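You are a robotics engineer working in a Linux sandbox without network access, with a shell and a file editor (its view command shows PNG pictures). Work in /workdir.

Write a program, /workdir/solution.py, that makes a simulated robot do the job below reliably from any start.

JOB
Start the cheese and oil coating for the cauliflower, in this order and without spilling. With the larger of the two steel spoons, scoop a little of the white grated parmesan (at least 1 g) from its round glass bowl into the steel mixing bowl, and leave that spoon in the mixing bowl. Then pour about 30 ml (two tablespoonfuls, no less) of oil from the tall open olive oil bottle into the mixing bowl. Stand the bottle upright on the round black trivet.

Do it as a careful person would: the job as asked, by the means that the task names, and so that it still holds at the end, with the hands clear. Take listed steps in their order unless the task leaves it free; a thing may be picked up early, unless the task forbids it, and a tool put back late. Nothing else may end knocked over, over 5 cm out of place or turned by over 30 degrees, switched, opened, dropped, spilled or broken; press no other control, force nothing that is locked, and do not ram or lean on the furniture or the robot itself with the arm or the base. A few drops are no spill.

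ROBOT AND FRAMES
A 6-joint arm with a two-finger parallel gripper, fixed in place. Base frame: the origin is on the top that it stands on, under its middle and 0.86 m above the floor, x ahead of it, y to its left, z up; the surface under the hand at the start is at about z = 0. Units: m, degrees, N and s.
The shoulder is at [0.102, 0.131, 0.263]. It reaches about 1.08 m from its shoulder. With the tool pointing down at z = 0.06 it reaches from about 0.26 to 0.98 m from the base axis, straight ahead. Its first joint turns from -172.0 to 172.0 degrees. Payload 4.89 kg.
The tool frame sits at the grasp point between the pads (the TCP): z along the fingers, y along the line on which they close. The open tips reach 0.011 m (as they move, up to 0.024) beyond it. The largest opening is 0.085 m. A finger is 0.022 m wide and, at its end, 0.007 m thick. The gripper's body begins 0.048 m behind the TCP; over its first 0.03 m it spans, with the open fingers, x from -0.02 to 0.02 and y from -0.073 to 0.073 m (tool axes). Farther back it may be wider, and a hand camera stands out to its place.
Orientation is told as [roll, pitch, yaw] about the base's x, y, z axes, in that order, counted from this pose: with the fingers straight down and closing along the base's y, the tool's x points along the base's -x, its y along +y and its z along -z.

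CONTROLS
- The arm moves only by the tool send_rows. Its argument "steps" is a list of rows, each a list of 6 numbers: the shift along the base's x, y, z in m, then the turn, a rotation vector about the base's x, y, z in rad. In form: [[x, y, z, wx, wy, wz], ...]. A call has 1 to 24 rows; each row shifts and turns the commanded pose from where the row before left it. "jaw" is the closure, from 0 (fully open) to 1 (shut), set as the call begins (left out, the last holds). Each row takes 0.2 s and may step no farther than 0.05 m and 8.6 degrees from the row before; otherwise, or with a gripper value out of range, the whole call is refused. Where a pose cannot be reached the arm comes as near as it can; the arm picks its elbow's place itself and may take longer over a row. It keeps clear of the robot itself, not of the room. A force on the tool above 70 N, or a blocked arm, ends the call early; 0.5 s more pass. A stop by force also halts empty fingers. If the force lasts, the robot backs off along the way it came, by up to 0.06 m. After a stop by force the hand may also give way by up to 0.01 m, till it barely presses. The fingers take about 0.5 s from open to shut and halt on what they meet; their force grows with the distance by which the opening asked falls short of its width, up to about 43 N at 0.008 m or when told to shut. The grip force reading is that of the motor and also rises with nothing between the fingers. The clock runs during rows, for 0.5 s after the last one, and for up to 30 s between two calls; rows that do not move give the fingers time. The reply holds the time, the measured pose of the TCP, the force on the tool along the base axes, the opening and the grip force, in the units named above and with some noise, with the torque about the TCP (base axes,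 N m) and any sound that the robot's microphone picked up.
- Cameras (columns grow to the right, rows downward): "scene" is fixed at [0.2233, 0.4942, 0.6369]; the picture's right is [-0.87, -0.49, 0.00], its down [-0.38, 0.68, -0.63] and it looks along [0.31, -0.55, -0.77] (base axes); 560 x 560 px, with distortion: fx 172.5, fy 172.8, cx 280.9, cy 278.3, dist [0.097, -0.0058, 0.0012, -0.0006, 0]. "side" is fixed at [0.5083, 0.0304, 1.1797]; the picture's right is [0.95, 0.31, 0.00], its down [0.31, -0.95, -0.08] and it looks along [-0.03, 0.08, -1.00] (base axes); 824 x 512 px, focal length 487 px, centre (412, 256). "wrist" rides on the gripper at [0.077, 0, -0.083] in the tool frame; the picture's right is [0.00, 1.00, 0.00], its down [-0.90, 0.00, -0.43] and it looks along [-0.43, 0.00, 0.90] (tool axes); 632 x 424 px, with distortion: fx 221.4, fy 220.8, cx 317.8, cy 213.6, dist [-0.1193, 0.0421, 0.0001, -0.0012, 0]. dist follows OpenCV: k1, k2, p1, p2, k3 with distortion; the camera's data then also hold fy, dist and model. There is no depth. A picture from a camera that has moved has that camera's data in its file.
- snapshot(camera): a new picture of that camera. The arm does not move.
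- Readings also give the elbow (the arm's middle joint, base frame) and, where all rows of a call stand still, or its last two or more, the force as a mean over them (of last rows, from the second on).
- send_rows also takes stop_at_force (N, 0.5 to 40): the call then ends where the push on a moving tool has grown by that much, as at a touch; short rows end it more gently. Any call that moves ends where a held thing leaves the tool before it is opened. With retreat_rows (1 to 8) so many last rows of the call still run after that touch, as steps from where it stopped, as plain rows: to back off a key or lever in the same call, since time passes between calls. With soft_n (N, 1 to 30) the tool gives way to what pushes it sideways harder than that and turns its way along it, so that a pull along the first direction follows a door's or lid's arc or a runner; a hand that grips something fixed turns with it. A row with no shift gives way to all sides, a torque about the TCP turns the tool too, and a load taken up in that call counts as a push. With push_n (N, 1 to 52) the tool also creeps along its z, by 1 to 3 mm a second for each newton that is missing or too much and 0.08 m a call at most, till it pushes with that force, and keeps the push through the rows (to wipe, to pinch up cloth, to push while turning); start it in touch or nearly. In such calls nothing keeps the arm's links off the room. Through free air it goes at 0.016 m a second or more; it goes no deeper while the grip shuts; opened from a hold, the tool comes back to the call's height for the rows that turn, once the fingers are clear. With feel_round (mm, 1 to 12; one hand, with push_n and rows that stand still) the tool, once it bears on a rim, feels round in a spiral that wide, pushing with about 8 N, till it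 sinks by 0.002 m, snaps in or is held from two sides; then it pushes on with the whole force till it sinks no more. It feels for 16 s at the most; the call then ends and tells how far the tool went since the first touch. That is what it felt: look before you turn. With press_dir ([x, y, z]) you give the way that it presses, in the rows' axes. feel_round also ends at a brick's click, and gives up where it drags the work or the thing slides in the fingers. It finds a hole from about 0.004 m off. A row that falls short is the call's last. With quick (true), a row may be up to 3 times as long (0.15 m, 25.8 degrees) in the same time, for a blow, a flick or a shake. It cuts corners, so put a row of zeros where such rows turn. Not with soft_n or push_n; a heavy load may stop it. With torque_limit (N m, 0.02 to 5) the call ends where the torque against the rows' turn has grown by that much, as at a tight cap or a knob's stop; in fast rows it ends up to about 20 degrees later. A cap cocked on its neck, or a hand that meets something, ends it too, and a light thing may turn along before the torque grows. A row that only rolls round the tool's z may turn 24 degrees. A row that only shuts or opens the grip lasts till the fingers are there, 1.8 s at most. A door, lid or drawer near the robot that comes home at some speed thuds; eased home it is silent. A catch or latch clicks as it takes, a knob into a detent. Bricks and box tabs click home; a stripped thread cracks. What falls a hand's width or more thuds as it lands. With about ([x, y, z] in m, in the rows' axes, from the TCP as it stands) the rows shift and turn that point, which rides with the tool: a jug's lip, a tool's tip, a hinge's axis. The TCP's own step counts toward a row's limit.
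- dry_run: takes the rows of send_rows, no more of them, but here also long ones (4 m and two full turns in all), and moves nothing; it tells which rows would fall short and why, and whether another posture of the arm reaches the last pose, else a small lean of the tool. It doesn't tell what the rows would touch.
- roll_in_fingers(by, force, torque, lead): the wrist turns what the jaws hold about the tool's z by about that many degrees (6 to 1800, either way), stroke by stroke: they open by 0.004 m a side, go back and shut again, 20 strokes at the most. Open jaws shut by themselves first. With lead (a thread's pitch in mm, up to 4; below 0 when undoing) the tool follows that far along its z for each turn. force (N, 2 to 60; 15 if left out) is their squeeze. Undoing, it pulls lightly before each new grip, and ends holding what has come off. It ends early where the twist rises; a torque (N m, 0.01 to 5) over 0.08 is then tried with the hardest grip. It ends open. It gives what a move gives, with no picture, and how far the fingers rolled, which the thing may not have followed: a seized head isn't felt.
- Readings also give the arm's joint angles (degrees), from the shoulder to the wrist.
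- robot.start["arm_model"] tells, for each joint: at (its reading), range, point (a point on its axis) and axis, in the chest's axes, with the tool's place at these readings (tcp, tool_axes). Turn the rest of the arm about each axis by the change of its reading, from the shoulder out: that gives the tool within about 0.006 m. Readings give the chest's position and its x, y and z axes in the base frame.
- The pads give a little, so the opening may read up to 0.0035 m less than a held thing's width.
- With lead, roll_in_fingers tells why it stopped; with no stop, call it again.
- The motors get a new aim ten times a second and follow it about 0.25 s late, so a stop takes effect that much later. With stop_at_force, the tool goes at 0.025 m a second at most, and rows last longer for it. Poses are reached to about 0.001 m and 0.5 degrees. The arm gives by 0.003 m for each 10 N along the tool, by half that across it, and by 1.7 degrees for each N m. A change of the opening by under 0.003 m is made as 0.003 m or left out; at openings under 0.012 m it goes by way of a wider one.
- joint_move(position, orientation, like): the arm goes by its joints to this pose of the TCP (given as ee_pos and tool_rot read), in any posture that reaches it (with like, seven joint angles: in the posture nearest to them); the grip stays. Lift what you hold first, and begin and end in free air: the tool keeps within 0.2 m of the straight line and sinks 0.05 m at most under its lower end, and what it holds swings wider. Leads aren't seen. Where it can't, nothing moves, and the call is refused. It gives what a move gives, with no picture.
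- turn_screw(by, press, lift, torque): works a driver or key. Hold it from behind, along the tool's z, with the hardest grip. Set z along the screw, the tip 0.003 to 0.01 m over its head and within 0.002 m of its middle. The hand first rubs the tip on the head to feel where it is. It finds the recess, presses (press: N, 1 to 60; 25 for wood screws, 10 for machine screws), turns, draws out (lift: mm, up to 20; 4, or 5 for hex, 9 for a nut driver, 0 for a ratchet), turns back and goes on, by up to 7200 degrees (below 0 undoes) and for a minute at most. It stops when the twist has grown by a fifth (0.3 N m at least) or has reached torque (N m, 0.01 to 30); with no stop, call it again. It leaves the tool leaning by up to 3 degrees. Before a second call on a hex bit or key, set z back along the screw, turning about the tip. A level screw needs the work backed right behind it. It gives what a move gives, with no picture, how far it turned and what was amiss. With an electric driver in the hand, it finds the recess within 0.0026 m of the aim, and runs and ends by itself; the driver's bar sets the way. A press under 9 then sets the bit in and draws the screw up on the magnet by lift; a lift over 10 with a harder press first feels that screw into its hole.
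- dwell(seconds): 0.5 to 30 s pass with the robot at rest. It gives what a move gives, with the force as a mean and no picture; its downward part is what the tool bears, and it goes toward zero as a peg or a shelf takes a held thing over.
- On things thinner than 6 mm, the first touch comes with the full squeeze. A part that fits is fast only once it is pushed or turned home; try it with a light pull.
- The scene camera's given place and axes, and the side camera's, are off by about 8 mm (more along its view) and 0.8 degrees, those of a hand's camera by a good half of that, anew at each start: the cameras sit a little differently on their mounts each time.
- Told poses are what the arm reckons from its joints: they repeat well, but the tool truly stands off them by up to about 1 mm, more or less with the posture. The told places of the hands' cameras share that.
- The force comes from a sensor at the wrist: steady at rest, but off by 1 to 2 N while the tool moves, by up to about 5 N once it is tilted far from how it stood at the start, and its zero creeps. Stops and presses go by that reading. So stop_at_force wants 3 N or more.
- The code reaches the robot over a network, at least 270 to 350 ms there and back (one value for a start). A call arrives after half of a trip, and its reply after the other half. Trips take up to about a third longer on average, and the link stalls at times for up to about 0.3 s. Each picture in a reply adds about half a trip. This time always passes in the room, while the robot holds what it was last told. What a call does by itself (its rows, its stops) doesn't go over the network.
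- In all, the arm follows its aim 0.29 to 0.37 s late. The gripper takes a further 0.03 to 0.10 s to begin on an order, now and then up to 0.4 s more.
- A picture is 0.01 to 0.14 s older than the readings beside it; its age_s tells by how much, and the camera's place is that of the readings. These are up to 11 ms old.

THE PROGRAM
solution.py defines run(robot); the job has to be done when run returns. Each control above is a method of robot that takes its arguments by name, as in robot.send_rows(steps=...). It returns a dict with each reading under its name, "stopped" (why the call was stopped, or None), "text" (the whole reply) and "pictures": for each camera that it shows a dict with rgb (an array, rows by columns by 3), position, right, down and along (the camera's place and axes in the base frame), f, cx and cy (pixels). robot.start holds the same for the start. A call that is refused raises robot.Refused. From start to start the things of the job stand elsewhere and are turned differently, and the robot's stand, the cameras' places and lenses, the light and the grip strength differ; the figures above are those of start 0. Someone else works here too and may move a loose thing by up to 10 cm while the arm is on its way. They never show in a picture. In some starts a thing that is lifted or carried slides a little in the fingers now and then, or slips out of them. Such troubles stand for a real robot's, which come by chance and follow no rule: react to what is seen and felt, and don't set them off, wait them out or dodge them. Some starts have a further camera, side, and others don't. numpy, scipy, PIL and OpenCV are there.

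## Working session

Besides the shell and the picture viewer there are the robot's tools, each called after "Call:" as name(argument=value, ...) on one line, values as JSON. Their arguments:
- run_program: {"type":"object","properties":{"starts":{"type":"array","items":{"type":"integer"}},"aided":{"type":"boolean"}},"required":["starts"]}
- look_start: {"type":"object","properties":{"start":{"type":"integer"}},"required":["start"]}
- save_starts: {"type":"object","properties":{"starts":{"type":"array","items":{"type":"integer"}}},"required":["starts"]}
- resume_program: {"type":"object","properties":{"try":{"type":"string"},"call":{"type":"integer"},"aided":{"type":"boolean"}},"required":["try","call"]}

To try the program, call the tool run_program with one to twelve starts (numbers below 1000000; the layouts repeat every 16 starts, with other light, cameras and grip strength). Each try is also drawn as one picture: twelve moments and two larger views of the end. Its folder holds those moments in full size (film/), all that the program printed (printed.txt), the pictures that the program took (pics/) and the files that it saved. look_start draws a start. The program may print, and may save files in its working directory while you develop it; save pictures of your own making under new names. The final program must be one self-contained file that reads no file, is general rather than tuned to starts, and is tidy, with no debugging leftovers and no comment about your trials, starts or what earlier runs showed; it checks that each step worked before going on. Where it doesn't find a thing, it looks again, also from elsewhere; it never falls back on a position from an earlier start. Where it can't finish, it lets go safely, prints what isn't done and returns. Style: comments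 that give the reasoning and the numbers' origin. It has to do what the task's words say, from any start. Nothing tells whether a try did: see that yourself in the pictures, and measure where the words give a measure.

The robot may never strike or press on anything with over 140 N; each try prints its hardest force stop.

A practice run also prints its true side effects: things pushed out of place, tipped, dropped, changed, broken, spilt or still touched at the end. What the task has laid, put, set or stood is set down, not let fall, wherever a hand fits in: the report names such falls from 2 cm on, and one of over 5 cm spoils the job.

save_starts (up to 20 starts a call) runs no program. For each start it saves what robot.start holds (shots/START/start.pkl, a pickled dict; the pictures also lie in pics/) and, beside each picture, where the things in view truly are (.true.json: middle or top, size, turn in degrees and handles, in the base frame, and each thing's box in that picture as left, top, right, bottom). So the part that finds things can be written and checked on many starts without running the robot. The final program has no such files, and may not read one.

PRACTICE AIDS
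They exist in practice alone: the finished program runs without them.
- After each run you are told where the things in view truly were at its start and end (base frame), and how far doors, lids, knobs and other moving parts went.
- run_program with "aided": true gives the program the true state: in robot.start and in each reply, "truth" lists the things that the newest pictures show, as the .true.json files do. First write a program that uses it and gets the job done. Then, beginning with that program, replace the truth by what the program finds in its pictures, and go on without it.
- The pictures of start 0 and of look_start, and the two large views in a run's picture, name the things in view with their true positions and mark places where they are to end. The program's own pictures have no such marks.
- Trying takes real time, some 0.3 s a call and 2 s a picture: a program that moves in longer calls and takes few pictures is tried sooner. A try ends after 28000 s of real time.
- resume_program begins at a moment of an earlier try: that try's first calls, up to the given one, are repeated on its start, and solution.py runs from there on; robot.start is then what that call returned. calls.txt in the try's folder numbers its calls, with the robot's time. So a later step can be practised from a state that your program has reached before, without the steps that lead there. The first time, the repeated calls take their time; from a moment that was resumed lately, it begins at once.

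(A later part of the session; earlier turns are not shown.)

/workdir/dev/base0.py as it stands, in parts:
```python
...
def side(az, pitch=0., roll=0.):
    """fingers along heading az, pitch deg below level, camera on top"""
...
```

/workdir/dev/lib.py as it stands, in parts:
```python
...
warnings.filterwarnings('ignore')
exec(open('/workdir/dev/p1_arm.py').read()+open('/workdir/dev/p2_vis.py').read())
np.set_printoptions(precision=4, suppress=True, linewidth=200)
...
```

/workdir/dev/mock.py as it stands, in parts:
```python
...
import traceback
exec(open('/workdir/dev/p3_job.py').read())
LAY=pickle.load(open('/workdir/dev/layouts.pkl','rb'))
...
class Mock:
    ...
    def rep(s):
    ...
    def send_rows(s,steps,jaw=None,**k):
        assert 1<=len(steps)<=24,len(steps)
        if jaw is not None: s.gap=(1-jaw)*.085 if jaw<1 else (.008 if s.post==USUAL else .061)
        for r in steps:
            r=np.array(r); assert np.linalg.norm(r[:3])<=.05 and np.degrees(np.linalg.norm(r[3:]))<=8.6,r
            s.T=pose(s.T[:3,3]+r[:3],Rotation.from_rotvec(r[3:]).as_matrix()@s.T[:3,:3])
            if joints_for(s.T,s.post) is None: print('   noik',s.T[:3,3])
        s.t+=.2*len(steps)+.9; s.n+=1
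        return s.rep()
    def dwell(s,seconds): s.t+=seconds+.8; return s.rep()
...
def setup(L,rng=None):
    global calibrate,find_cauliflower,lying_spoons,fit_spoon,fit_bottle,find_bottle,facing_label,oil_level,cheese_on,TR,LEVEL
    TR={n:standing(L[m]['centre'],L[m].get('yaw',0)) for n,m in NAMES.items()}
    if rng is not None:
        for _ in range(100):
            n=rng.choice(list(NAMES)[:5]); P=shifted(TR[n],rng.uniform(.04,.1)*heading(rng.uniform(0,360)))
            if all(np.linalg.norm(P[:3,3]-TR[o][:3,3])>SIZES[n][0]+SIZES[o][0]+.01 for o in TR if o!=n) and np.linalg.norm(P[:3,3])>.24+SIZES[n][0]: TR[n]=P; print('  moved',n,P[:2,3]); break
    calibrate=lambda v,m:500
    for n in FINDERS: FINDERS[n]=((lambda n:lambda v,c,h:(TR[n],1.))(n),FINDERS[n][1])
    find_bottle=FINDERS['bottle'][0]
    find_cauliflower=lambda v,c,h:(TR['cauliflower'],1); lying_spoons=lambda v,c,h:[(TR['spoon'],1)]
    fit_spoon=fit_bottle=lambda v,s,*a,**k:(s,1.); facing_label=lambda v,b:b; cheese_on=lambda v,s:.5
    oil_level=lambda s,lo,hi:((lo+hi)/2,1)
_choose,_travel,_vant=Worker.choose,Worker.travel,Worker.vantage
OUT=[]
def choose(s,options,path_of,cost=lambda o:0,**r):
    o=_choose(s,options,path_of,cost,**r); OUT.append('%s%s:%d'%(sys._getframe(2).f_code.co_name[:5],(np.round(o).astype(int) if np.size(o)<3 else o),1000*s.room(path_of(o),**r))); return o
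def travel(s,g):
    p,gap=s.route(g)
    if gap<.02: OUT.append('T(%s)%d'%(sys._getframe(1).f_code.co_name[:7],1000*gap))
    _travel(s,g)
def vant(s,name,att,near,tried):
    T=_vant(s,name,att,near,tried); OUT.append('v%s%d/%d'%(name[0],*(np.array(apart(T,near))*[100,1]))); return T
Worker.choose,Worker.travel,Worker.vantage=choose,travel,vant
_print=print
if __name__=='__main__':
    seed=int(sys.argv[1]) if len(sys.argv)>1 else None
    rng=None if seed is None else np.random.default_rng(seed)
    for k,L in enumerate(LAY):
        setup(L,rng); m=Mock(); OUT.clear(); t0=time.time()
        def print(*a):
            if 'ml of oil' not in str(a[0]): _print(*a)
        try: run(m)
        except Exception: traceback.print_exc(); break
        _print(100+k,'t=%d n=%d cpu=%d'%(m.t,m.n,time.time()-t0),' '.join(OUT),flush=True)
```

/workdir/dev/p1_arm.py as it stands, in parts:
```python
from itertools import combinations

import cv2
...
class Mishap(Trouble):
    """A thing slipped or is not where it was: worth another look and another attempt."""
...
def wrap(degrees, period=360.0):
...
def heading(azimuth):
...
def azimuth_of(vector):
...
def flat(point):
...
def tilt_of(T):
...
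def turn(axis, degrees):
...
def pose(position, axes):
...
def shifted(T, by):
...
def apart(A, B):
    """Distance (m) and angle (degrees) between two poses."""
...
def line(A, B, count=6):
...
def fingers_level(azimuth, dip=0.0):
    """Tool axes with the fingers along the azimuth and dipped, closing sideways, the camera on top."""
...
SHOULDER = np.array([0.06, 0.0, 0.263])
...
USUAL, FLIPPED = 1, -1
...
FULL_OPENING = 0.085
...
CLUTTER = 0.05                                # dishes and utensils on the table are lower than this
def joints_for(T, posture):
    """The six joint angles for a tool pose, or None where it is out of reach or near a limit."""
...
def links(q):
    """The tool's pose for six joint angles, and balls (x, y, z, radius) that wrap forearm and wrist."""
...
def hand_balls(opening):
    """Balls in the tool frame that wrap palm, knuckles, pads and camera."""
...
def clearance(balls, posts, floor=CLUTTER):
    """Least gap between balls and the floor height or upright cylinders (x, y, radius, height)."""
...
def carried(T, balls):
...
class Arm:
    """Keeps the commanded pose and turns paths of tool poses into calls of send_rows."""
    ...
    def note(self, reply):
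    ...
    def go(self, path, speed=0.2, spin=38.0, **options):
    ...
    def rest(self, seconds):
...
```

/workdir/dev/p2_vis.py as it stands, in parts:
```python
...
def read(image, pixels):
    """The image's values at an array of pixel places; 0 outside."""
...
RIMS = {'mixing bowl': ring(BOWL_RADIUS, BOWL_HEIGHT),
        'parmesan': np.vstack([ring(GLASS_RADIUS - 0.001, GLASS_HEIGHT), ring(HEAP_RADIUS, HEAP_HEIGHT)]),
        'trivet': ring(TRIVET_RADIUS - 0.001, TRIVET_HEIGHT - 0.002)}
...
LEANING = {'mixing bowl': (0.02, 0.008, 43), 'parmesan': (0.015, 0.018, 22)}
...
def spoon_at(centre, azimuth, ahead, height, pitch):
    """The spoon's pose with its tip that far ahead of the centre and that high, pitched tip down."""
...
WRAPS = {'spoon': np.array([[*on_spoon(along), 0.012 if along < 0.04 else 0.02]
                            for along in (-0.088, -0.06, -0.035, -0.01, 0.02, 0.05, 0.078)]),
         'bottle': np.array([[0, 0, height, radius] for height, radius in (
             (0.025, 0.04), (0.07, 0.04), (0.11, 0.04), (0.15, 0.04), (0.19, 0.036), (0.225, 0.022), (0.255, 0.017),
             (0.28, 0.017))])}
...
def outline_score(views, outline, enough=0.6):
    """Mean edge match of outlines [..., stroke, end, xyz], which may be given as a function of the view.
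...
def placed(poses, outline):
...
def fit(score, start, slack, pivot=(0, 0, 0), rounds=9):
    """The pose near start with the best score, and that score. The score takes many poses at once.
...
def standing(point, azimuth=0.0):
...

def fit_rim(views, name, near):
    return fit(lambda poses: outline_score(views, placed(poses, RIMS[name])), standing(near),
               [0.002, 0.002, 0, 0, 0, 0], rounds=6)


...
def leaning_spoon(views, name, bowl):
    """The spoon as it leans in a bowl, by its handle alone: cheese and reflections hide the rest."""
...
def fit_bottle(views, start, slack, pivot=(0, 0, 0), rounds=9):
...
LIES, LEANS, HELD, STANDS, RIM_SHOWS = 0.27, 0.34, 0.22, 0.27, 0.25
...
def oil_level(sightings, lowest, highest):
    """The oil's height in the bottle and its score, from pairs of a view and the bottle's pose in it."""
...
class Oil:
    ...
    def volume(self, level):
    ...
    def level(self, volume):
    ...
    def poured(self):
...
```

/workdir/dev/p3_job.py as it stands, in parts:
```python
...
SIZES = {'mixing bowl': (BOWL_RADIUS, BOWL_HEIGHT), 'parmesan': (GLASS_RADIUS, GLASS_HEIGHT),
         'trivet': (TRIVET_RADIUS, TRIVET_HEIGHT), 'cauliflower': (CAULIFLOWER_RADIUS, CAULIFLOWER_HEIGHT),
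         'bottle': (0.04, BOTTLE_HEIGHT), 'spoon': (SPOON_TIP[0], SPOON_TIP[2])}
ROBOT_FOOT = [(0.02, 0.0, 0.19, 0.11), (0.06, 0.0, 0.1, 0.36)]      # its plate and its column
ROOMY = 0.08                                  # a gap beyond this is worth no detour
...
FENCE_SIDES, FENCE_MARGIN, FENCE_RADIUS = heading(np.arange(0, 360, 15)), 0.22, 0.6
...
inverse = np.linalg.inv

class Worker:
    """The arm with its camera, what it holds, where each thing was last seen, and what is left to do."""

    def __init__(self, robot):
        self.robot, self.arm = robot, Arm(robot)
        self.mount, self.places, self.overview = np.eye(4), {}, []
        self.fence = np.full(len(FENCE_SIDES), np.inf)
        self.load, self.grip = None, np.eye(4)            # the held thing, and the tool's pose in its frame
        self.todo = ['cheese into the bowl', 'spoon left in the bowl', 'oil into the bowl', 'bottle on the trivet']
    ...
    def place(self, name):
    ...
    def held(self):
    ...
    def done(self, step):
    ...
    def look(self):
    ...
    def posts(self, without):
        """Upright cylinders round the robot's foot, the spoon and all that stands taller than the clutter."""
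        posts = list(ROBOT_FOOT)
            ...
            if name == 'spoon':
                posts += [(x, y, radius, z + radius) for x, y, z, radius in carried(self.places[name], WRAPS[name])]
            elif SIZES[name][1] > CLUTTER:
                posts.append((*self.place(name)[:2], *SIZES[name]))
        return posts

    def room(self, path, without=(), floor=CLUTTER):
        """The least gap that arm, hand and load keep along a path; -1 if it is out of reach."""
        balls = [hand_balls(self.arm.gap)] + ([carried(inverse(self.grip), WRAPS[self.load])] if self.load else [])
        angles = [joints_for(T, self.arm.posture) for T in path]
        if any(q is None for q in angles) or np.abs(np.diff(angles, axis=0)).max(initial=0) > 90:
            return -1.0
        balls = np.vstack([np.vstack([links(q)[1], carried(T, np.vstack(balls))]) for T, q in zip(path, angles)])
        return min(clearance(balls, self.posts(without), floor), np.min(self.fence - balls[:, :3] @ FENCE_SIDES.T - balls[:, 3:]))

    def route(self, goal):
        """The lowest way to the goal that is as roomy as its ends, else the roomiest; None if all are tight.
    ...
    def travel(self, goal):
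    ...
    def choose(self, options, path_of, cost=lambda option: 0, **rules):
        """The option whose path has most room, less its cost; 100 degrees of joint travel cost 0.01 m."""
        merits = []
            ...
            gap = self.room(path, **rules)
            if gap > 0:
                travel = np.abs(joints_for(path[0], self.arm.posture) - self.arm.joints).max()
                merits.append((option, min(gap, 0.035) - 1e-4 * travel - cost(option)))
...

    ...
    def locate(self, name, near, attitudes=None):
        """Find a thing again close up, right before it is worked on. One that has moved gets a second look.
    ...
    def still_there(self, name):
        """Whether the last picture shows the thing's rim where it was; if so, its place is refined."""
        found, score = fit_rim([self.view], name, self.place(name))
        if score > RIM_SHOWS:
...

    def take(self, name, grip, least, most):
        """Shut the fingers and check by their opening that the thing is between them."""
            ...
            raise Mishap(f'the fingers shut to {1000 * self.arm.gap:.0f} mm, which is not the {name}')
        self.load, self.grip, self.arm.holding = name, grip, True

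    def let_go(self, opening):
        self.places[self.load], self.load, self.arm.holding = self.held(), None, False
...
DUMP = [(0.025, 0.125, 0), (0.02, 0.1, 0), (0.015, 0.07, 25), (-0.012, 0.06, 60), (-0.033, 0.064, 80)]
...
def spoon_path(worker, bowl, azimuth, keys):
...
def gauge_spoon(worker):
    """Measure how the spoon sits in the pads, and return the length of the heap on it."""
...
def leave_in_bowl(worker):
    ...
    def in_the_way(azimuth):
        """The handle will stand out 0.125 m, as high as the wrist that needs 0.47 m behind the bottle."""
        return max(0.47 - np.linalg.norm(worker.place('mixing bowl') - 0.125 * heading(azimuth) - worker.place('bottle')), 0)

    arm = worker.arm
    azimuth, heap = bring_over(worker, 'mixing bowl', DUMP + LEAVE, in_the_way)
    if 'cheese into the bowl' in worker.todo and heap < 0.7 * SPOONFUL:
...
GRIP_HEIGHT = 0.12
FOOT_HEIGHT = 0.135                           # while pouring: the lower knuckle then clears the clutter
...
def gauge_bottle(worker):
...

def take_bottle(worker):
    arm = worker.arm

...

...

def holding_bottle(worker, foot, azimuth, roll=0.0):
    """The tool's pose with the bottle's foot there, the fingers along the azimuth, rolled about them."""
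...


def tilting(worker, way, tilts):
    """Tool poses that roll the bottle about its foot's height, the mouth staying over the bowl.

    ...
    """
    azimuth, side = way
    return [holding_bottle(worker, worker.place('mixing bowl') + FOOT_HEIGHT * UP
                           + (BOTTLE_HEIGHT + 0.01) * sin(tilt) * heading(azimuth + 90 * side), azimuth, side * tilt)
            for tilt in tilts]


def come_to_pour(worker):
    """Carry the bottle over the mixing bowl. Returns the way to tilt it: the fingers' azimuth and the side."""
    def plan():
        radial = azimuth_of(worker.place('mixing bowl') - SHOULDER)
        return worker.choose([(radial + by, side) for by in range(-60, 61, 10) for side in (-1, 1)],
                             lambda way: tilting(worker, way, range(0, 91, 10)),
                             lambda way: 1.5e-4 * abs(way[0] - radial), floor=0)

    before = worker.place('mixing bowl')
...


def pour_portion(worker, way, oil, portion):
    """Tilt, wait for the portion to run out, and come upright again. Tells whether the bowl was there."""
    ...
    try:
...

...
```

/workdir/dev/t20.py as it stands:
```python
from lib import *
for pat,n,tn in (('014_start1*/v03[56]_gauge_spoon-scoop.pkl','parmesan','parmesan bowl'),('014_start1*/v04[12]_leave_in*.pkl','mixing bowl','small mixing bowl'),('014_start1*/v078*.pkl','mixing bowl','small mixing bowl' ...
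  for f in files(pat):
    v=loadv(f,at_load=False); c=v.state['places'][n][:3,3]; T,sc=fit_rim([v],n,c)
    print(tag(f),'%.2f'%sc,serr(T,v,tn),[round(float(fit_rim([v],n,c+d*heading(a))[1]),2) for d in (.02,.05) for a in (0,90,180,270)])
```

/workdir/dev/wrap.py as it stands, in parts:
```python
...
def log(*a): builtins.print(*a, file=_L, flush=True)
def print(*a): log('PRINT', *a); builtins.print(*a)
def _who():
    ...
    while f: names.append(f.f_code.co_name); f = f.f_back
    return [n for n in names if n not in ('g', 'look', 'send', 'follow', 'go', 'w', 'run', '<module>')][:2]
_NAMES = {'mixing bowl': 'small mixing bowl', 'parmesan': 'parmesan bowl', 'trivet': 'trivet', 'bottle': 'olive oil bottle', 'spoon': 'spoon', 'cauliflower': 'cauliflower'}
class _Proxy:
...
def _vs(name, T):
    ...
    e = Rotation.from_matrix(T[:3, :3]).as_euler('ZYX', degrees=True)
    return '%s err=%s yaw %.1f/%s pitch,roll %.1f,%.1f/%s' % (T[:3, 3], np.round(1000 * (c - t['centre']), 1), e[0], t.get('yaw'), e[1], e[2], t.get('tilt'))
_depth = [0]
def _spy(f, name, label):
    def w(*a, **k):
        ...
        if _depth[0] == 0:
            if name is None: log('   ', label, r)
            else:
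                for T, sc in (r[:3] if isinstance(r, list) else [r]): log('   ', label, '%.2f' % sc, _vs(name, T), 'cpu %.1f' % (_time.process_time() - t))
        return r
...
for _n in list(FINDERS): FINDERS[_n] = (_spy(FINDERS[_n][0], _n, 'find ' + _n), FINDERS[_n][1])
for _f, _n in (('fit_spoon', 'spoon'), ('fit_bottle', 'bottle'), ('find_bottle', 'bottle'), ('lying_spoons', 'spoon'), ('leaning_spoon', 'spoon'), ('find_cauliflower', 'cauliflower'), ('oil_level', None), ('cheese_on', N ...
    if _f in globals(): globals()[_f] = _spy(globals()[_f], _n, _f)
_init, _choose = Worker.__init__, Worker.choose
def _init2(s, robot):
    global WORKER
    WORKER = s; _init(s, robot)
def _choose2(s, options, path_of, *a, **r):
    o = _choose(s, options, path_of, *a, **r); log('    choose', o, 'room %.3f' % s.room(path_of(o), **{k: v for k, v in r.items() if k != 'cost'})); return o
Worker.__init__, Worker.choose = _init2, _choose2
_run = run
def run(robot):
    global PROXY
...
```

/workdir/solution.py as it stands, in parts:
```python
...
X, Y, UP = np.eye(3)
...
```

```bash
cd /workdir/dev; python3 - <<'E'
s=open('p2_vis.py').read()
s=s.replace('''def fit_rim(views, name, near):
    return fit(lambda poses: outline_score(views, placed(poses, RIMS[name])), standing(near),''','''def fit_rim(views, name, near, enough=0.6):
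    return fit(lambda poses: outline_score(views, placed(poses, RIMS[name]), enough), standing(near),''')
open('p2_vis.py','w').write(s)
s=open('p3_job.py').read()
s=s.replace('''        """Whether the last picture shows the thing's rim where it was; if so, its place is refined."""
        found, score = fit_rim([self.view], name, self.place(name))''','''        """Whether the last picture shows the thing's rim, or an arc of it, where it was. It refines the place."""
        found, score = fit_rim([self.view], name, self.place(name), enough=0.15)''')
open('p3_job.py','w').write(s)
s=open('wrap.py').read()
s=s.replace("('oil_level', None), ('cheese_on', None), ('cheese_in', None), ('calibrate', None), ('rim_score', None)","('oil_level', None), ('heap_on', None), ('calibrate', None), ('held_spoon', 'spoon'), ('spoon_in_space', 'spoon'), ('fit_rim', 'RIM')")
s=s.replace("log('   ', label, '%.2f' % sc, _vs(name, T),","log('   ', label, '%.2f' % sc, _vs(a[1] if name == 'RIM' else name, T),")
s=s.replace("if name is None: log('   ', label, r)","if name is None: log('   ', label, np.round(r, 4))")
s=s.replace("(r[:3] if","(r[:2] if")
s=s.replace("'follow', 'go', 'w',","'follow', 'go', 'w', 'look_at', '_run_code', 'rest', 'measure_bottle',")
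s=s.replace("    WORKER = s; _init(s, robot)","    WORKER = s; _init(s, robot)")
s=s.replace("    return '%s err=%s yaw %.1f/%s pitch,roll %.1f,%.1f/%s' % (T[:3, 3], np.round(1000 * (c - t['centre']), 1),","    return '%s err=%s yaw %.0f/%s pitch,roll %.0f,%.0f/%s' % (np.round(T[:3, 3], 3), np.round(1000 * (c - t['centre'])).astype(int),")
s=s.replace("_run = run\n","import os as _os\nSTART = int(_os.getcwd().split('start')[-1].split('/')[0] or 0) if 'start' in _os.getcwd() else 0\n#EXTRA\n_run = run\n")
open('wrap.py','w').write(s)
s=open('mock.py').read()
s=s.replace("oil_level,cheese_on,TR,LEVEL","oil_level,heap_on,TR,LEVEL,held_spoon,spoon_in_space,leaning_spoon,fit_rim")
s=s.replace("cheese_on=lambda v,s:.5","heap_on=lambda v,s:.02 if tilt_of(s)<30 else 0; held_spoon=lambda v,t,l,p:(l,1.); spoon_in_space=lambda v,g,f:(g,1.); fit_rim=lambda v,n,c,**k:(standing(c),1.); leaning_spoon=lambda v,n,c:(W.places.get('spoon',TR['spoon']),float('spoon' in W.places))")
s=s.replace("_choose,_travel,_vant=Worker.choose,Worker.travel,Worker.vantage","_choose,_travel,_vant=Worker.choose,Worker.travel,Worker.look_at")
s=s.replace("""    p,gap=s.route(g)
""","""    global W
    W=s; p=s.route(g); gap=s.room(p) if p else -9
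""")
s=s.replace("""def vant(s,name,att,near,tried):
    T=_vant(s,name,att,near,tried); OUT.append('v%s%d/%d'%(name[0],*(np.array(apart(T,near))*[100,1]))); return T
Worker.choose,Worker.travel,Worker.vantage=choose,travel,vant""","""def vant(s,c,r,att,near,*a,**k):
    v=_vant(s,c,r,att,near,*a,**k); OUT.append('v%d/%d'%tuple(np.array(apart(s.arm.aim,near))*[100,1])); return v
Worker.choose,Worker.travel,Worker.look_at=choose,travel,vant""")
s=s.replace("    for k,L in enumerate(LAY):\n","    for k,L in enumerate(LAY):\n        if len(sys.argv)>2 and k%2!=int(sys.argv[2]): continue\n")
s=s.replace("seed=int(sys.argv[1]) if len(sys.argv)>1 else None","seed=(int(sys.argv[1]) or None) if len(sys.argv)>1 else None")
open('mock.py','w').write(s)
E
sed -i 's/fit_rim(\[v\],n,c)/fit_rim([v],n,c,.15)/; s/c+d\*heading(a))/c+d*heading(a),.15)/' t20.py; python3 t20.py; export OMP_NUM_THREADS=1; (timeout 500 python3 mock.py 0 0 > /tmp/m0.txt 2>&1 & timeout 500 python3 mock.py 0 1 > /tmp/m1.txt 2>&1; wait); cat /tmp/m0.txt /tmp/m1.txt | cut -c1-330
```

```text
start116/v035_gauge_spoon-scoop 0.66 err[0 0 0] ypr 0,0,0/0.0,0 [0.27, 0.21, 0.22, 0.23, 0.03, 0.02, 0.08, 0.02]
start131/v036_gauge_spoon-scoop 0.66 err[1 0 0] ypr 0,0,0/0.0,0 [0.26, 0.14, 0.24, 0.23, 0.05, 0.0, 0.05, 0.03]
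start116/v041_leave_in_bowl-add 0.62 err[1 0 0] ypr 0,0,0/150.0,0 [0.11, 0.21, 0.09, 0.1, 0.03, 0.06, 0.04, 0.04]
start131/v042_leave_in_bowl-add 0.60 err[ 0 -1  0] ypr 0,0,0/-74.0,0 [0.1, 0.15, 0.05, 0.22, 0.07, 0.07, 0.05, 0.06]
start131/v078_pour-add_oil 0.58 err[-4  0  0] ypr 0,0,0/-74.0,0 [0.09, 0.03, 0.25, 0.5, 0.04, 0.07, 0.01, 0.0]
Stopped: the bottle does not meet the trivet. Not done: bottle on the trivet.
100 t=250 n=77 cpu=4 v4/32 v8/15 v5/30 add_c0:153 bring130:16 v10/29 bring130:16 bring60:30 v14/29 bring60:30 v6/36 add_o(90, 0, 0, 10):40 come_[-61   1]:27 v28/45 come_[-61   1]:27 set_o-2:139 v34/0 set_o18:106 set_o18:106 v34/15 set_o18:106 set_o18:106 v34/15 set_o18:106 T(set_dow)15
Stopped: the bottle does not meet the trivet. Not done: bottle on the trivet.
102 t=255 n=78 cpu=3 v4/32 v9/11 v6/39 add_c0:142 bring130:16 v10/29 bring130:16 bring60:35 v14/29 bring60:35 v6/36 add_o(90, 0, 0, 10):40 come_[-58   1]:27 v34/59 come_[-58   1]:27 set_o-2:139 v34/0 set_o18:106 set_o18:106 v34/15 set_o18:106 set_o18:106 v34/15 set_o18:106 T(set_dow)14
Stopped: the bottle does not meet the trivet. Not done: bottle on the trivet.
104 t=255 n=78 cpu=3 v4/32 v5/46 v5/18 add_c0:50 bring90:34 v10/29 bring90:34 bring30:129 v14/29 bring40:165 v4/49 add_o(90, 0, 0, 10):40 come_[-5  1]:27 v34/14 come_[-5  1]:27 set_o12:97 v38/15 set_o12:97 set_o12:97 v38/15 set_o12:97 set_o12:97 v38/15 set_o12:97 T(set_dow)15
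Stopped: no pose of the arm has room for the next move. Not done: oil into the bowl, bottle on the trivet.
106 t=149 n=47 cpu=2 v4/32 v7/22 v8/27 add_c0:153 bring90:13 v10/29 bring90:13 bring20:26 T(look_at)18 v12/45 bring210:34 v5/47 add_o(270, 0, 0, 10):40 T(set_dow)15
Stopped: the bottle does not meet the trivet. Not done: bottle on the trivet.
108 t=270 n=81 cpu=3 v4/32 v8/29 v7/25 add_c0:125 bring120:21 v10/29 bring120:21 bring60:41 v14/29 bring60:41 v6/36 add_o(90, 0, 0, 10):40 come_[-57   1]:27 v34/60 come_[-57   1]:27 set_o-2:139 v34/0 set_o18:106 set_o18:106 v35/0 set_o18:106 set_o18:106 v35/0 set_o18:106 T(set_dow)14
Stopped: the bottle does not meet the trivet. Not done: bottle on the trivet.
The hand could not be cleared: there is no clear way for the arm.
110 t=233 n=71 cpu=3 v4/32 v6/4 v8/19 add_c0:105 bring210:28 v8/44 bring210:28 bring0:195 v14/44 bring0:195 v6/31 add_o(180, 7, 0, 10):40 come_[-52   1]:27 v38/29 come_[-62   1]:27 set_o-31:164 v34/45 set_o-31:164 set_o-31:164 v34/45 set_o-31:164 set_o-31:164 v34/45 set_o-31:164 T(set_dow)-9000
Stopped: the bottle does not meet the trivet. Not done: bottle on the trivet.
112 t=251 n=77 cpu=3 v4/32 v3/73 v9/20 add_c0:127 bring130:16 v10/29 bring130:16 bring70:61 v12/45 bring60:50 v6/36 add_o(0, 0, 0, 10):40 come_[-54   1]:27 v31/45 come_[-54   1]:27 set_o-4:126 v35/0 set_o16:93 set_o16:93 v35/0 set_o16:93 set_o16:93 v35/0 set_o16:93 T(set_dow)15
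Stopped: the bottle does not meet the trivet. Not done: bottle on the trivet.
114 t=249 n=77 cpu=3 v4/32 v2/9 v2/9 add_c0:122 bring70:28 v10/29 bring70:28 bring350:143 v15/30 bring0:154 v6/31 add_o(180, 0, 0, 10):40 come_[-43   1]:27 v35/30 come_[-63   1]:27 set_o-31:64 v37/29 set_o-31:64 set_o-31:64 v37/29 set_o-31:64 set_o-31:64 v37/29 set_o-31:64 T(set_dow)14
Stopped: the bottle does not meet the trivet. Not done: bottle on the trivet.
101 t=255 n=78 cpu=4 v4/32 v5/41 v5/4 add_c0:94 bring130:16 v10/29 bring130:16 bring70:22 v12/44 bring70:22 v6/32 add_o(0, 0, 0, 10):40 come_[-47   1]:27 v31/45 come_[-47   1]:27 set_o-2:139 v34/0 set_o18:78 set_o18:78 v34/15 set_o18:78 set_o18:78 v34/15 set_o18:78 T(set_dow)15
Stopped: the bottle does not meet the trivet. Not done: bottle on the trivet.
The hand could not be cleared: there is no clear way for the arm.
103 t=238 n=71 cpu=3 v4/32 v5/25 v5/17 add_c0:48 bring210:28 v8/45 bring210:28 bring20:226 v12/45 bring20:226 v6/36 add_o(180, 14, 0, 10):40 come_[-51   1]:27 v38/29 come_[-61   1]:27 set_o-30:152 v38/30 set_o-30:152 set_o-30:152 v38/29 set_o-30:152 set_o-30:152 v38/30 set_o-30:152 T(set_dow)-9000
Stopped: the bottle does not meet the trivet. Not done: bottle on the trivet.
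105 t=255 n=77 cpu=3 v4/32 v4/56 v6/24 add_c0:134 bring210:28 v8/45 bring210:28 bring220:198 v14/29 bring230:185 v5/47 add_o(90, 0, 0, 10):40 come_[-42  -1]:27 v35/30 come_[-62  -1]:27 set_o-39:34 v38/45 set_o-39:34 set_o-39:34 v38/45 set_o-39:34 set_o-39:34 v38/45 set_o-39:34 T(set_dow)15
Stopped: the bottle does not meet the trivet. Not done: bottle on the trivet.
The hand could not be cleared: there is no clear way for the arm.
107 t=238 n=71 cpu=3 v4/32 v9/11 v6/43 add_c0:177 bring210:28 v8/44 bring210:28 bring220:197 v14/29 bring230:177 v5/47 add_o(0, -14, 0, 10):40 come_[-41  -1]:27 v30/29 come_[-61  -1]:27 set_o-50:72 v39/59 set_o-10:63 set_o-10:63 v38/14 set_o-50:72 set_o-50:72 v39/59 set_o-10:63 T(set_dow)-9000
Stopped: the bottle does not meet the trivet. Not done: bottle on the trivet.
109 t=246 n=77 cpu=3 v4/32 v10/19 v5/19 add_c0:57 bring90:19 v10/29 bring90:19 bring20:45 v12/44 bring20:45 v6/36 add_o(0, 0, 0, 10):40 come_[-105    1]:27 v28/45 come_[-105    1]:27 set_o-58:104 v29/29 set_o-68:144 set_o-68:144 v35/29 set_o-68:144 set_o-68:144 v35/29 set_o-68:144 T(set_dow)15
Stopped: the bottle does not meet the trivet. Not done: bottle on the trivet.
111 t=252 n=77 cpu=3 v4/32 v7/29 v4/34 add_c0:143 bring130:16 v10/29 bring130:16 bring70:29 v12/44 bring70:29 v6/32 add_o(0, 0, 0, 10):40 come_[-49   1]:27 v31/45 come_[-49   1]:27 set_o-2:139 v34/0 set_o18:86 set_o18:86 v34/14 set_o18:86 set_o18:86 v34/14 set_o18:86 T(set_dow)15
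Stopped: the bottle does not meet the trivet. Not done: bottle on the trivet.
113 t=256 n=78 cpu=3 v4/32 v4/66 v5/35 add_c0:196 bring90:13 v10/30 bring90:13 bring20:40 v12/45 bring20:40 v6/36 add_o(90, 0, 0, 10):40 come_[-104    1]:27 v28/45 come_[-104    1]:27 set_o-55:94 v29/29 set_o-75:149 set_o-75:149 v27/29 set_o-35:60 set_o-35:60 v29/0 set_o-35:60 T(set_dow)15
Stopped: the bottle does not meet the trivet. Not done: bottle on the trivet.
115 t=259 n=79 cpu=3 v4/32 v9/47 v2/26 add_c0:62 bring260:31 v6/59 bring260:31 bring300:60 v14/29 bring300:60 v6/36 add_o(270, 0, 0, 10):40 come_[-3 -1]:27 v34/15 come_[-3 -1]:27 set_o4:67 v39/15 set_o4:67 set_o4:67 v39/14 set_o4:67 set_o4:67 v39/15 set_o4:67 T(set_dow)15
```

```bash
cd /workdir/dev; python3 - <<'E'
s=open('p3_job.py').read()
s=s.replace('''        self.load, self.grip, self.arm.holding = name, grip, True
''','''        self.load, self.grip, self.arm.holding = name, grip, True
        self.places[name] = self.held()
''')
s=s.replace('''    azimuth, side = way
    return [holding_bottle(worker, worker.place('mixing bowl') + FOOT_HEIGHT * UP
''','''    azimuth, side, higher = way
    return [holding_bottle(worker, worker.place('mixing bowl') + (FOOT_HEIGHT + higher) * UP
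''')
s=s.replace('''    """Carry the bottle over the mixing bowl. Returns the way to tilt it: the fingers' azimuth and the side."""
''','''    """Carry the bottle over the mixing bowl, and return the way to tilt it.

    That is the fingers' azimuth, the side, and how much higher it has to be where the spoon's handle is in the way.
    """
''')
s=s.replace('''        return worker.choose([(radial + by, side) for by in range(-60, 61, 10) for side in (-1, 1)],
                             lambda way: tilting(worker, way, range(0, 91, 10)),
                             lambda way: 1.5e-4 * abs(way[0] - radial), floor=0)
''','''        ways = [(radial + by, side, higher) for by in range(-80, 81, 8) for side in (-1, 1) for higher in (0, 0.04)]
        return worker.choose(ways, lambda way: tilting(worker, way, range(0, 91, 10)),
                             lambda way: 1.5e-4 * abs(way[0] - radial) + 0.7 * way[2], floor=0)
''')
open('p3_job.py','w').write(s)
s=open('mock.py').read()
s=s.replace("        s.t+=.2*len(steps)+.9; s.n+=1\n        return s.rep()","        s.t+=.2*len(steps)+.9; s.n+=1\n        return dict(s.rep(),stopped='touch' if k.get('stop_at_force')==5 else None)")
s=s.replace("(np.round(o).astype(int) if np.size(o)<3 else o)","(np.round(o).astype(int) if np.size(o)<2 else ','.join('%.2g'%x if abs(x)<1 else '%d'%x for x in o))")
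s=s.replace("' '.join(OUT),flush=True)","' '.join(o for i,o in enumerate(OUT) if o[0]!='v' and o not in OUT[:i] and (o[0]=='T' or int(o.split(':')[1])<25 or '0.04' in o)),flush=True)")
open('mock.py','w').write(s)
E
cat > mocks.sh <<'E'
export OMP_NUM_THREADS=1
for s in "$@"; do (timeout 250 python3 mock.py $s 0 > /tmp/m0.txt 2>&1 & timeout 250 python3 mock.py $s 1 > /tmp/m1.txt 2>&1; wait); cat /tmp/m0.txt /tmp/m1.txt > /tmp/mock_$s.txt; done
E
bash mocks.sh 0 1 2 3 4; cut -c1-200 /tmp/mock_0.txt; grep -h -B1 -A1 "Stopped\|Error\|noik\|NOIK" /tmp/mock_[1-4].txt | cut -c1-200
```

```text
100 t=206 n=63 cpu=3 bring130:16
102 t=211 n=64 cpu=3 bring130:16
104 t=208 n=64 cpu=3 
Stopped: no pose of the arm has room for the next move. Not done: oil into the bowl, bottle on the trivet.
106 t=145 n=46 cpu=2 bring90:13 T(look_at)18 T(set_dow)15
108 t=226 n=67 cpu=3 bring120:21
110 t=204 n=63 cpu=3 
112 t=207 n=63 cpu=3 bring130:16
114 t=204 n=63 cpu=3 
101 t=211 n=64 cpu=3 bring130:16 bring70:22
103 t=209 n=63 cpu=3 
105 t=209 n=63 cpu=3 
107 t=210 n=63 cpu=3 
109 t=201 n=63 cpu=2 bring90:19
111 t=209 n=63 cpu=3 bring130:16
113 t=209 n=64 cpu=3 bring90:13
115 t=212 n=65 cpu=3 
  moved spoon [ 0.4163 -0.4566]
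Stopped: no pose of the arm has room for the next move. Not done: oil into the bowl, bottle on the trivet.
106 t=145 n=46 cpu=2 bring90:13 T(look_at)18 T(set_dow)15
--
  moved mixing bowl [ 0.1686 -0.2835]
Stopped: no pose of the arm has room for the next move. Not done: oil into the bowl, bottle on the trivet.
109 t=143 n=47 cpu=2 bring90:19 bring200:17 T(set_dow)15
--
  moved bottle [1.156  0.0084]
Stopped: no pose of the arm has room for the next move. Not done: oil into the bowl, bottle on the trivet.
115 t=123 n=37 cpu=2 
--
  moved parmesan [0.337  0.0135]
Stopped: no pose of the arm has room for the next move. Not done: cheese into the bowl, spoon left in the bowl, oil into the bowl, bottle on the trivet.
106 t=61 n=22 cpu=1 T(set_dow)19
--
  moved trivet [ 0.5366 -0.302 ]
Stopped: no pose of the arm has room for the next move. Not done: oil into the bowl, bottle on the trivet.
106 t=144 n=46 cpu=2 bring90:13 T(look_at)18 T(set_dow)15
--
  moved parmesan [0.1873 0.265 ]
Stopped: no pose of the arm has room for the next move. Not done: cheese into the bowl, spoon left in the bowl, oil into the bowl, bottle on the trivet.
111 t=65 n=22 cpu=1 
--
  moved spoon [ 0.5379 -0.5287]
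Stopped: no pose of the arm has room for the next move. Not done: oil into the bowl, bottle on the trivet.
106 t=145 n=46 cpu=2 bring90:13 T(look_at)18 T(set_dow)15
--
  moved bottle [0.9229 0.0235]
Stopped: no pose of the arm has room for the next move. Not done: oil into the bowl, bottle on the trivet.
101 t=145 n=47 cpu=2 bring130:16 T(set_dow)15
```

```bash
cd /workdir/dev; python3 - <<'E'
s=open('mock.py').read()
s=s.replace("""    o=_choose(s,options,path_of,cost,**r); OUT""","""    try: o=_choose(s,options,path_of,cost,**r)
    except NoRoom:
        G=sorted(((s.room(path_of(o),**r),o) for o in options),key=lambda x:-x[0])[:3]
        for g,o in G:
            path=path_of(o)
            if g==-1: _print('     unreachable'); break
            B=np.vstack([np.vstack([links(joints_for(T,s.arm.posture))[1],carried(T,hand_balls(s.arm.gap))]+([carried(T@inverse(s.grip),WRAPS[s.load])] if s.load else [])) for T in path]); n=len(B)//len(path)
            P=s.posts(r.get('without',())); C=[(min(clearance(b[None],[p],-9) for b in B),p) for p in P]; c,p=min(C,key=lambda x:x[0]); i=np.argmin([clearance(b[None],[p],-9) for b in B])
            _print('     best',np.round(o,2),'%.3f'%g,'post',np.round(p,2),'%.3f'%c,'step %d ball %d'%(i//n,i%n),'fence %.3f'%np.min(s.fence-B[:,:3]@FENCE_SIDES.T-B[:,3:]),'floor %.3f'%np.min(B[:,2]-B[:,3]))
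        raise
    OUT""")
s=s.replace("        setup(L,rng); m=Mock()","        setup(L,rng)\n        if len(sys.argv)>3 and str(100+k) not in sys.argv[3]: continue\n        m=Mock()")
open('mock.py','w').write(s)
E
export OMP_NUM_THREADS=1; (python3 mock.py 0 0 106; python3 mock.py 1 1 109; python3 mock.py 2 0 106; python3 mock.py 3 1 111; python3 mock.py 4 1 101) | grep -v moved | cut -c1-170
```

```text
     best [-109.39    1.      0.04] -0.001 post [ 0.32 -0.23  0.01  0.15] -0.001 step 9 ball 16 fence 0.221 floor 0.105
     best [-101.39    1.      0.04] -0.004 post [ 0.32 -0.23  0.01  0.15] -0.004 step 9 ball 16 fence 0.233 floor 0.105
     best [-109.39    1.      0.  ] -0.014 post [ 0.32 -0.23  0.01  0.15] -0.014 step 9 ball 16 fence 0.221 floor 0.065
Stopped: no pose of the arm has room for the next move. Not done: oil into the bowl, bottle on the trivet.
106 t=145 n=46 cpu=2 bring90:13 T(look_at)18 T(set_dow)15
     best [-117.04    1.      0.04] -0.003 post [ 0.28 -0.24  0.01  0.15] -0.003 step 9 ball 16 fence 0.195 floor 0.105
     best [-109.04    1.      0.04] -0.004 post [ 0.28 -0.24  0.01  0.15] -0.004 step 9 ball 16 fence 0.230 floor 0.105
     best [-117.04    1.      0.  ] -0.018 post [ 0.28 -0.24  0.01  0.15] -0.018 step 9 ball 16 fence 0.195 floor 0.065
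Stopped: no pose of the arm has room for the next move. Not done: oil into the bowl, bottle on the trivet.
109 t=143 n=47 cpu=2 bring90:19 bring200:17 T(set_dow)15
     best 270 -0.022 post [0.06 0.   0.1  0.36] -0.022 step 25 ball 0 fence 0.198 floor -0.001
     best 90 -0.022 post [0.06 0.   0.1  0.36] -0.022 step 28 ball 0 fence 0.181 floor -0.001
     best 280 -0.023 post [0.06 0.   0.1  0.36] -0.023 step 30 ball 0 fence 0.215 floor -0.001
Stopped: no pose of the arm has room for the next move. Not done: cheese into the bowl, spoon left in the bowl, oil into the bowl, bottle on the trivet.
106 t=61 n=22 cpu=1 T(set_dow)19
     best 160 -0.004 post [0.04 0.33 0.08 0.11] -0.004 step 15 ball 16 fence 0.233 floor -0.001
     best 150 -0.006 post [0.06 0.   0.1  0.36] -0.006 step 29 ball 0 fence 0.209 floor -0.001
     best 170 -0.010 post [0.06 0.   0.1  0.36] -0.010 step 4 ball 0 fence 0.233 floor -0.001
Stopped: no pose of the arm has room for the next move. Not done: cheese into the bowl, spoon left in the bowl, oil into the bowl, bottle on the trivet.
111 t=65 n=22 cpu=1 
     best [-54.86   1.     0.04] -0.004 post [0.4  0.08 0.01 0.15] -0.004 step 9 ball 16 fence 0.219 floor 0.105
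     best [-46.86   1.     0.04] -0.004 post [0.4  0.08 0.01 0.15] -0.004 step 9 ball 16 fence 0.238 floor 0.105
     best [-54.86   1.     0.  ] -0.022 post [0.4  0.08 0.01 0.15] -0.022 step 9 ball 16 fence 0.219 floor 0.065
Stopped: no pose of the arm has room for the next move. Not done: oil into the bowl, bottle on the trivet.
101 t=145 n=47 cpu=3 bring130:16 T(set_dow)15
```

```bash
cd /workdir/dev; python3 - <<'E'
s=open('p1_arm.py').read()
s=s.replace("from itertools import combinations\n","from copy import copy\nfrom itertools import combinations\n")
open('p1_arm.py','w').write(s)
s=open('p3_job.py').read()
s=s.replace("(0.06, 0.0, 0.1, 0.36)]      # its plate","(0.06, 0.0, 0.075, 0.33)]    # its plate")
s=s.replace('''    def room(self, path, without=(), floor=CLUTTER):
        """The least gap that arm, hand and load keep along a path; -1 if it is out of reach."""
        balls = [hand_balls(self.arm.gap)] + ([carried(inverse(self.grip), WRAPS[self.load])] if self.load else [])
        angles = [joints_for(T, self.arm.posture) for T in path]
        if any(q is None for q in angles) or np.abs(np.diff(angles, axis=0)).max(initial=0) > 90:
            return -1.0
        balls = np.vstack([np.vstack([links(q)[1], carried(T, np.vstack(balls))]) for T, q in zip(path, angles)])
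        return min(''','''    def swept(self, path):
        """Balls that wrap arm, hand and load along a path; None if the joints cannot follow it."""
        balls = [hand_balls(self.arm.gap)] + ([carried(inverse(self.grip), WRAPS[self.load])] if self.load else [])
        angles = [joints_for(T, self.arm.posture) for T in path]
        if any(q is None for q in angles) or np.abs(np.diff(angles, axis=0)).max(initial=0) > 90:
            return None
        return np.vstack([np.vstack([links(q)[1], carried(T, np.vstack(balls))]) for T, q in zip(path, angles)])

    def room(self, path, without=(), floor=CLUTTER):
        """The least gap that is kept along a path; -1 if it is out of reach."""
        balls = self.swept(path)
        if balls is None:
            return -1.0
        return min(''')
s=s.replace('''            if gap > 0:
                travel''','''            if gap > -0.01:                   # balls and cylinders are at least that much too big
                travel''')
s=s.replace('''                posts += [(x, y, radius, z + radius) for x, y, z, radius in carried(self.places[name], WRAPS[name])]
''','''                posts += spoon_posts(self.places[name])
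''')
s=s.replace('''class Worker:''','''def spoon_posts(spoon):
    return [(x, y, radius, z + radius) for x, y, z, radius in carried(spoon, WRAPS['spoon'])]


class Worker:''')
s=s.replace('''        """The handle will stand out 0.125 m, as high as the wrist that needs 0.47 m behind the bottle."""
        return max(0.47 - np.linalg.norm(worker.place('mixing bowl') - 0.125 * heading(azimuth) - worker.place('bottle')), 0)

    arm = worker.arm
''','''        """The handle will stand out over the rim, so it should be 0.05 m clear of the work with the bottle."""
        spoon = spoon_at(worker.place('mixing bowl'), azimuth, *LEANING['mixing bowl'])
        return 0.5 * max(0.05 - clearance(later, spoon_posts(spoon), floor=-1), 0)

    arm, later = worker.arm, space_for_oil(worker)
''')
a=s.index('def take_bottle('); b=s.index('def holding_bottle(')
s=s[:a]+'''def bottle_grip(option):
    face, _, short, dip = option
    return pose(GRIP_HEIGHT * UP - short * heading(face), fingers_level(face, dip))


def approach(worker, option):
    """The tool's way to the bottle, from 0.15 m off, and on up with it."""
    grasp = worker.places['bottle'] @ pose(np.zeros(3), turn(UP, option[1])) @ bottle_grip(option)
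    back = -flat(grasp[:3, 2])
    return [shifted(grasp, 0.11 * UP + 0.15 * back), *line(shifted(grasp, 0.03 * UP + 0.085 * back), grasp, 4),
            shifted(grasp, 0.02 * UP), shifted(grasp, 0.11 * UP + 0.03 * back)]


def plan_grip(worker):
    """Which face the hand comes to, how far askew, how far short of the axis it stops, and its dip.

    A face without a label shows the oil best. The other three help at the edge of the arm's reach;
    the closing pads then turn the bottle square.
    """
    options = [(face, askew, short, dip) for face in (0, 90, 180, 270) for askew in range(-28, 29, 7)
               for short, dip in ((0, 10), (0.012, 10), (0.012, 0))]
    return worker.choose(options, lambda option: approach(worker, option), without=['bottle'],
                         cost=lambda o: 0.006 * (o[0] == 180) + 0.003 * (o[0] == 0) + abs(o[1]) / 700 + o[2] - o[3] / 500)


def take_bottle(worker):
    arm, option = worker.arm, plan_grip(worker)
    for stage in (0, 1):                      # it may be moved meanwhile, so the hand looks twice as it nears
        worker.travel(approach(worker, option)[stage])
        bottle, score = fit_bottle([worker.look()], worker.places['bottle'], [0.002, 0.002, 0, 1, 0, 0])
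        if score < STANDS:
            raise Mishap('the bottle is no longer where it stood')
        worker.places['bottle'] = bottle
    _, *path, raised, lifted = approach(worker, option)
    arm.go(path, speed=0.06)
    worker.take('bottle', bottle_grip(option), 0.055, 0.066)
    arm.go([raised], speed=0.03)
    gauge_bottle(worker)
    arm.go([lifted], speed=0.08)
    gauge_bottle(worker)


'''+s[b:]
a=s.index('def come_to_pour('); b=s.index('def pour_portion(')
s=s[:a]+'''def plan_pour(worker):
    """The way to tilt: the fingers' azimuth, the side, and how much higher it must be to clear the spoon."""
    radial = azimuth_of(worker.place('mixing bowl') - SHOULDER)
    ways = [(radial + by, side, higher) for by in range(-80, 81, 8) for side in (-1, 1) for higher in (0, 0.04)]
    return worker.choose(ways, lambda way: tilting(worker, way, range(0, 91, 10)),
                         lambda way: 1.5e-4 * abs(way[0] - radial) + 0.7 * way[2], floor=0)


def space_for_oil(worker):
    """Balls round all that taking the bottle and pouring will sweep, planned ahead on a copy of the worker."""
    ahead = copy(worker)
    ahead.arm, ahead.load = copy(worker.arm), None
    ahead.arm.posture, ahead.arm.gap = FLIPPED, FULL_OPENING
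    ahead.places = {name: T for name, T in worker.places.items() if name != 'spoon'}
    option = plan_grip(ahead)
    taking = ahead.swept(approach(ahead, option))
    ahead.load, ahead.grip = 'bottle', bottle_grip(option)
    return np.vstack([taking, ahead.swept(tilting(ahead, plan_pour(ahead), range(0, 91, 10)))])


def come_to_pour(worker):
    """Carry the bottle over the mixing bowl, and return the way to tilt it."""
    before = worker.place('mixing bowl')
    worker.locate('mixing bowl', tilting(worker, plan_pour(worker), [0])[0])
    if np.linalg.norm(worker.place('mixing bowl') - before) > 0.015:      # then the spoon has moved with it
        worker.places['spoon'] = leaning_spoon([worker.view], 'mixing bowl', worker.place('mixing bowl'))[0]
    way = plan_pour(worker)
    worker.travel(tilting(worker, way, [0])[0])
    return way


'''+s[b:]
open('p3_job.py','w').write(s)
E
bash mocks.sh 0 1 2 3 4; cut -c1-200 /tmp/mock_0.txt; grep -h -B2 -A1 "Stopped\|Error\|noik\|NOIK" /tmp/mock_[1-4].txt | cut -c1-200; grep -h "0.04\|:-" /tmp/mock_[1-4].txt | grep "^1" | cut -c1-200
```

```text
100 t=211 n=64 cpu=3 
102 t=212 n=64 cpu=3 
104 t=208 n=64 cpu=3 
106 t=204 n=63 cpu=3 bring70:21
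108 t=225 n=66 cpu=3 bring280:15
110 t=206 n=63 cpu=3 
112 t=209 n=63 cpu=3 
114 t=210 n=63 cpu=3 
101 t=211 n=63 cpu=3 
103 t=206 n=62 cpu=3 
105 t=211 n=63 cpu=3 
107 t=210 n=63 cpu=3 
109 t=204 n=63 cpu=3 
111 t=212 n=63 cpu=3 
113 t=211 n=64 cpu=3 bring70:21
115 t=212 n=66 cpu=3 
  moved bottle [1.156  0.0084]
     unreachable
Stopped: no pose of the arm has room for the next move. Not done: cheese into the bowl, spoon left in the bowl, oil into the bowl, bottle on the trivet.
115 t=95 n=30 cpu=1 
```

```bash
cd /workdir/dev; python3 - <<'E'
s=open('p3_job.py').read()
s=s.replace('''    option = plan_grip(ahead)
    taking = ahead.swept(approach(ahead, option))
    ahead.load, ahead.grip = 'bottle', bottle_grip(option)
    return np.vstack([taking, ahead.swept(tilting(ahead, plan_pour(ahead), range(0, 91, 10)))])
''','''    balls = [np.zeros((1, 4))]
    with suppress(NoRoom):                    # closer looks may still show a way
        balls.append(ahead.swept(approach(ahead, plan_grip(ahead))))
    ahead.load, ahead.grip = 'bottle', bottle_grip((0, 0, 0, 10))
    with suppress(NoRoom):
        balls.append(ahead.swept(tilting(ahead, plan_pour(ahead), range(0, 91, 10))))
    return np.vstack(balls)
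''')
open('p3_job.py','w').write(s)
s=open('p1_arm.py').read()
s=s.replace("from copy import copy\n","from contextlib import suppress\nfrom copy import copy\n")
open('p1_arm.py','w').write(s)
E
cat > mk.sh <<'E'
#!/bin/bash
# ./mk.sh final | ./mk.sh [extra.py]
cd /workdir/dev
if [ "$1" = final ]; then cat p1_arm.py p2_vis.py p3_job.py > ../solution.py
else cat p1_arm.py p2_vis.py p3_job.py > ../solution.py; sed "/^#EXTRA/r ${1:-/dev/null}" wrap.py >> ../solution.py; fi
python3 -m py_compile ../solution.py && wc -l ../solution.py
E
cat > x_drop.py <<'E'
def inject_drop(where, nth, open_to=0.7, rows=3):
    """practice only: open the fingers after the nth call made from function `where` while holding"""
    seen = [0]; _send = Arm.send
    def send(s, poses, **o):
        r = _send(s, poses, **o)
        names = []; f = _sys._getframe(1)
        while f: names.append(f.f_code.co_name); f = f.f_back
        if s.holding and all(w in names for w in where.split('+')):
            seen[0] += 1
            if seen[0] == nth:
                log('   >>> INJECTED DROP', where, nth)
                s.robot.send_rows(steps=[[0] * 6] * rows, jaw=open_to); s.note(s.robot.send_rows(steps=[[0] * 6] * 3, jaw=1.0))
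                raise Mishap('injected')
        return r
    Arm.send = send
E
cat x_drop.py > x1.py; cat >> x1.py <<'E'
if 208 <= START <= 213:
    _leave, _pick = leave_in_bowl, pick_spoon
    def pick_spoon(w):
        w.free_spot = w.place('spoon'); _pick(w)
    def fake(w):
        SIZES['real'] = SIZES['mixing bowl']; w.places['real'] = w.places['mixing bowl']; w.places['mixing bowl'] = standing(w.free_spot)
    def unfake(w): w.places['mixing bowl'] = w.places.pop('real')
    def leave_in_bowl(w):
        fake(w)
        az = w.choose(range(0, 360, 10), lambda a: spoon_path(w, 'mixing bowl', a, DUMP), without=['mixing bowl'], floor=-1)
        path = spoon_path(w, 'mixing bowl', az, DUMP); w.travel(path[0]); gauge_spoon(w)
        w.arm.go(path, speed=0.08, spin=25); gauge_spoon(w); w.arm.go(path[::-1]); unfake(w); w.done('cheese into the bowl'); _leave(w)
    PLANS = [[(90, 2), (60, 3), (75, 0.4)], [(60, 2), (100, 0.4), (45, 4)], [(75, 3), (45, 2), (110, 0.4)]][START % 3]
    def pour(w, oil, level):
        fake(w); w.still_there = lambda n: True
        def gauge(lo, hi):
            w.arm.rest(1.4); oil.volumes.append(oil.volume(oil_level([gauge_bottle(w)], lo, hi)[0]))
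        way = plan_pour(w); w.travel(tilting(w, way, [0])[0]); gauge(level - 0.004, level + 0.004)
        for excess, hold in PLANS:
            def secs(p, tilt):
                log('   CAL vol %.1f tilt %.2f excess %.1f hold %.1f' % (oil.volumes[-1], tilt, oil.volumes[-1] - np.interp(tilt, oil.tilts, oil.kept), hold)); return hold
            oil.excess_for = lambda p: excess; oil.seconds_for = secs
            pour_portion(w, way, oil, 0); gauge(oil.level(oil.volumes[-1] - 45), oil.level(oil.volumes[-1] + 3))
            log('   CAL got %.1f total %.1f' % (oil.volumes[-2] - oil.volumes[-1], oil.poured()))
        print('measured', round(oil.poured(), 1)); unfake(w); w.done('oil into the bowl')
else:
    add_oil = lambda w: None
    inject_drop(*{214: ('pick_spoon', 1), 215: ('scoop+travel', 1), 216: ('scoop', 3), 217: ('scoop', 5), 218: ('leave_in_bowl+travel', 2), 219: ('scoop+travel', 2)}[START])
E
./mk.sh x1.py
```

```text
1679 ../solution.py
```

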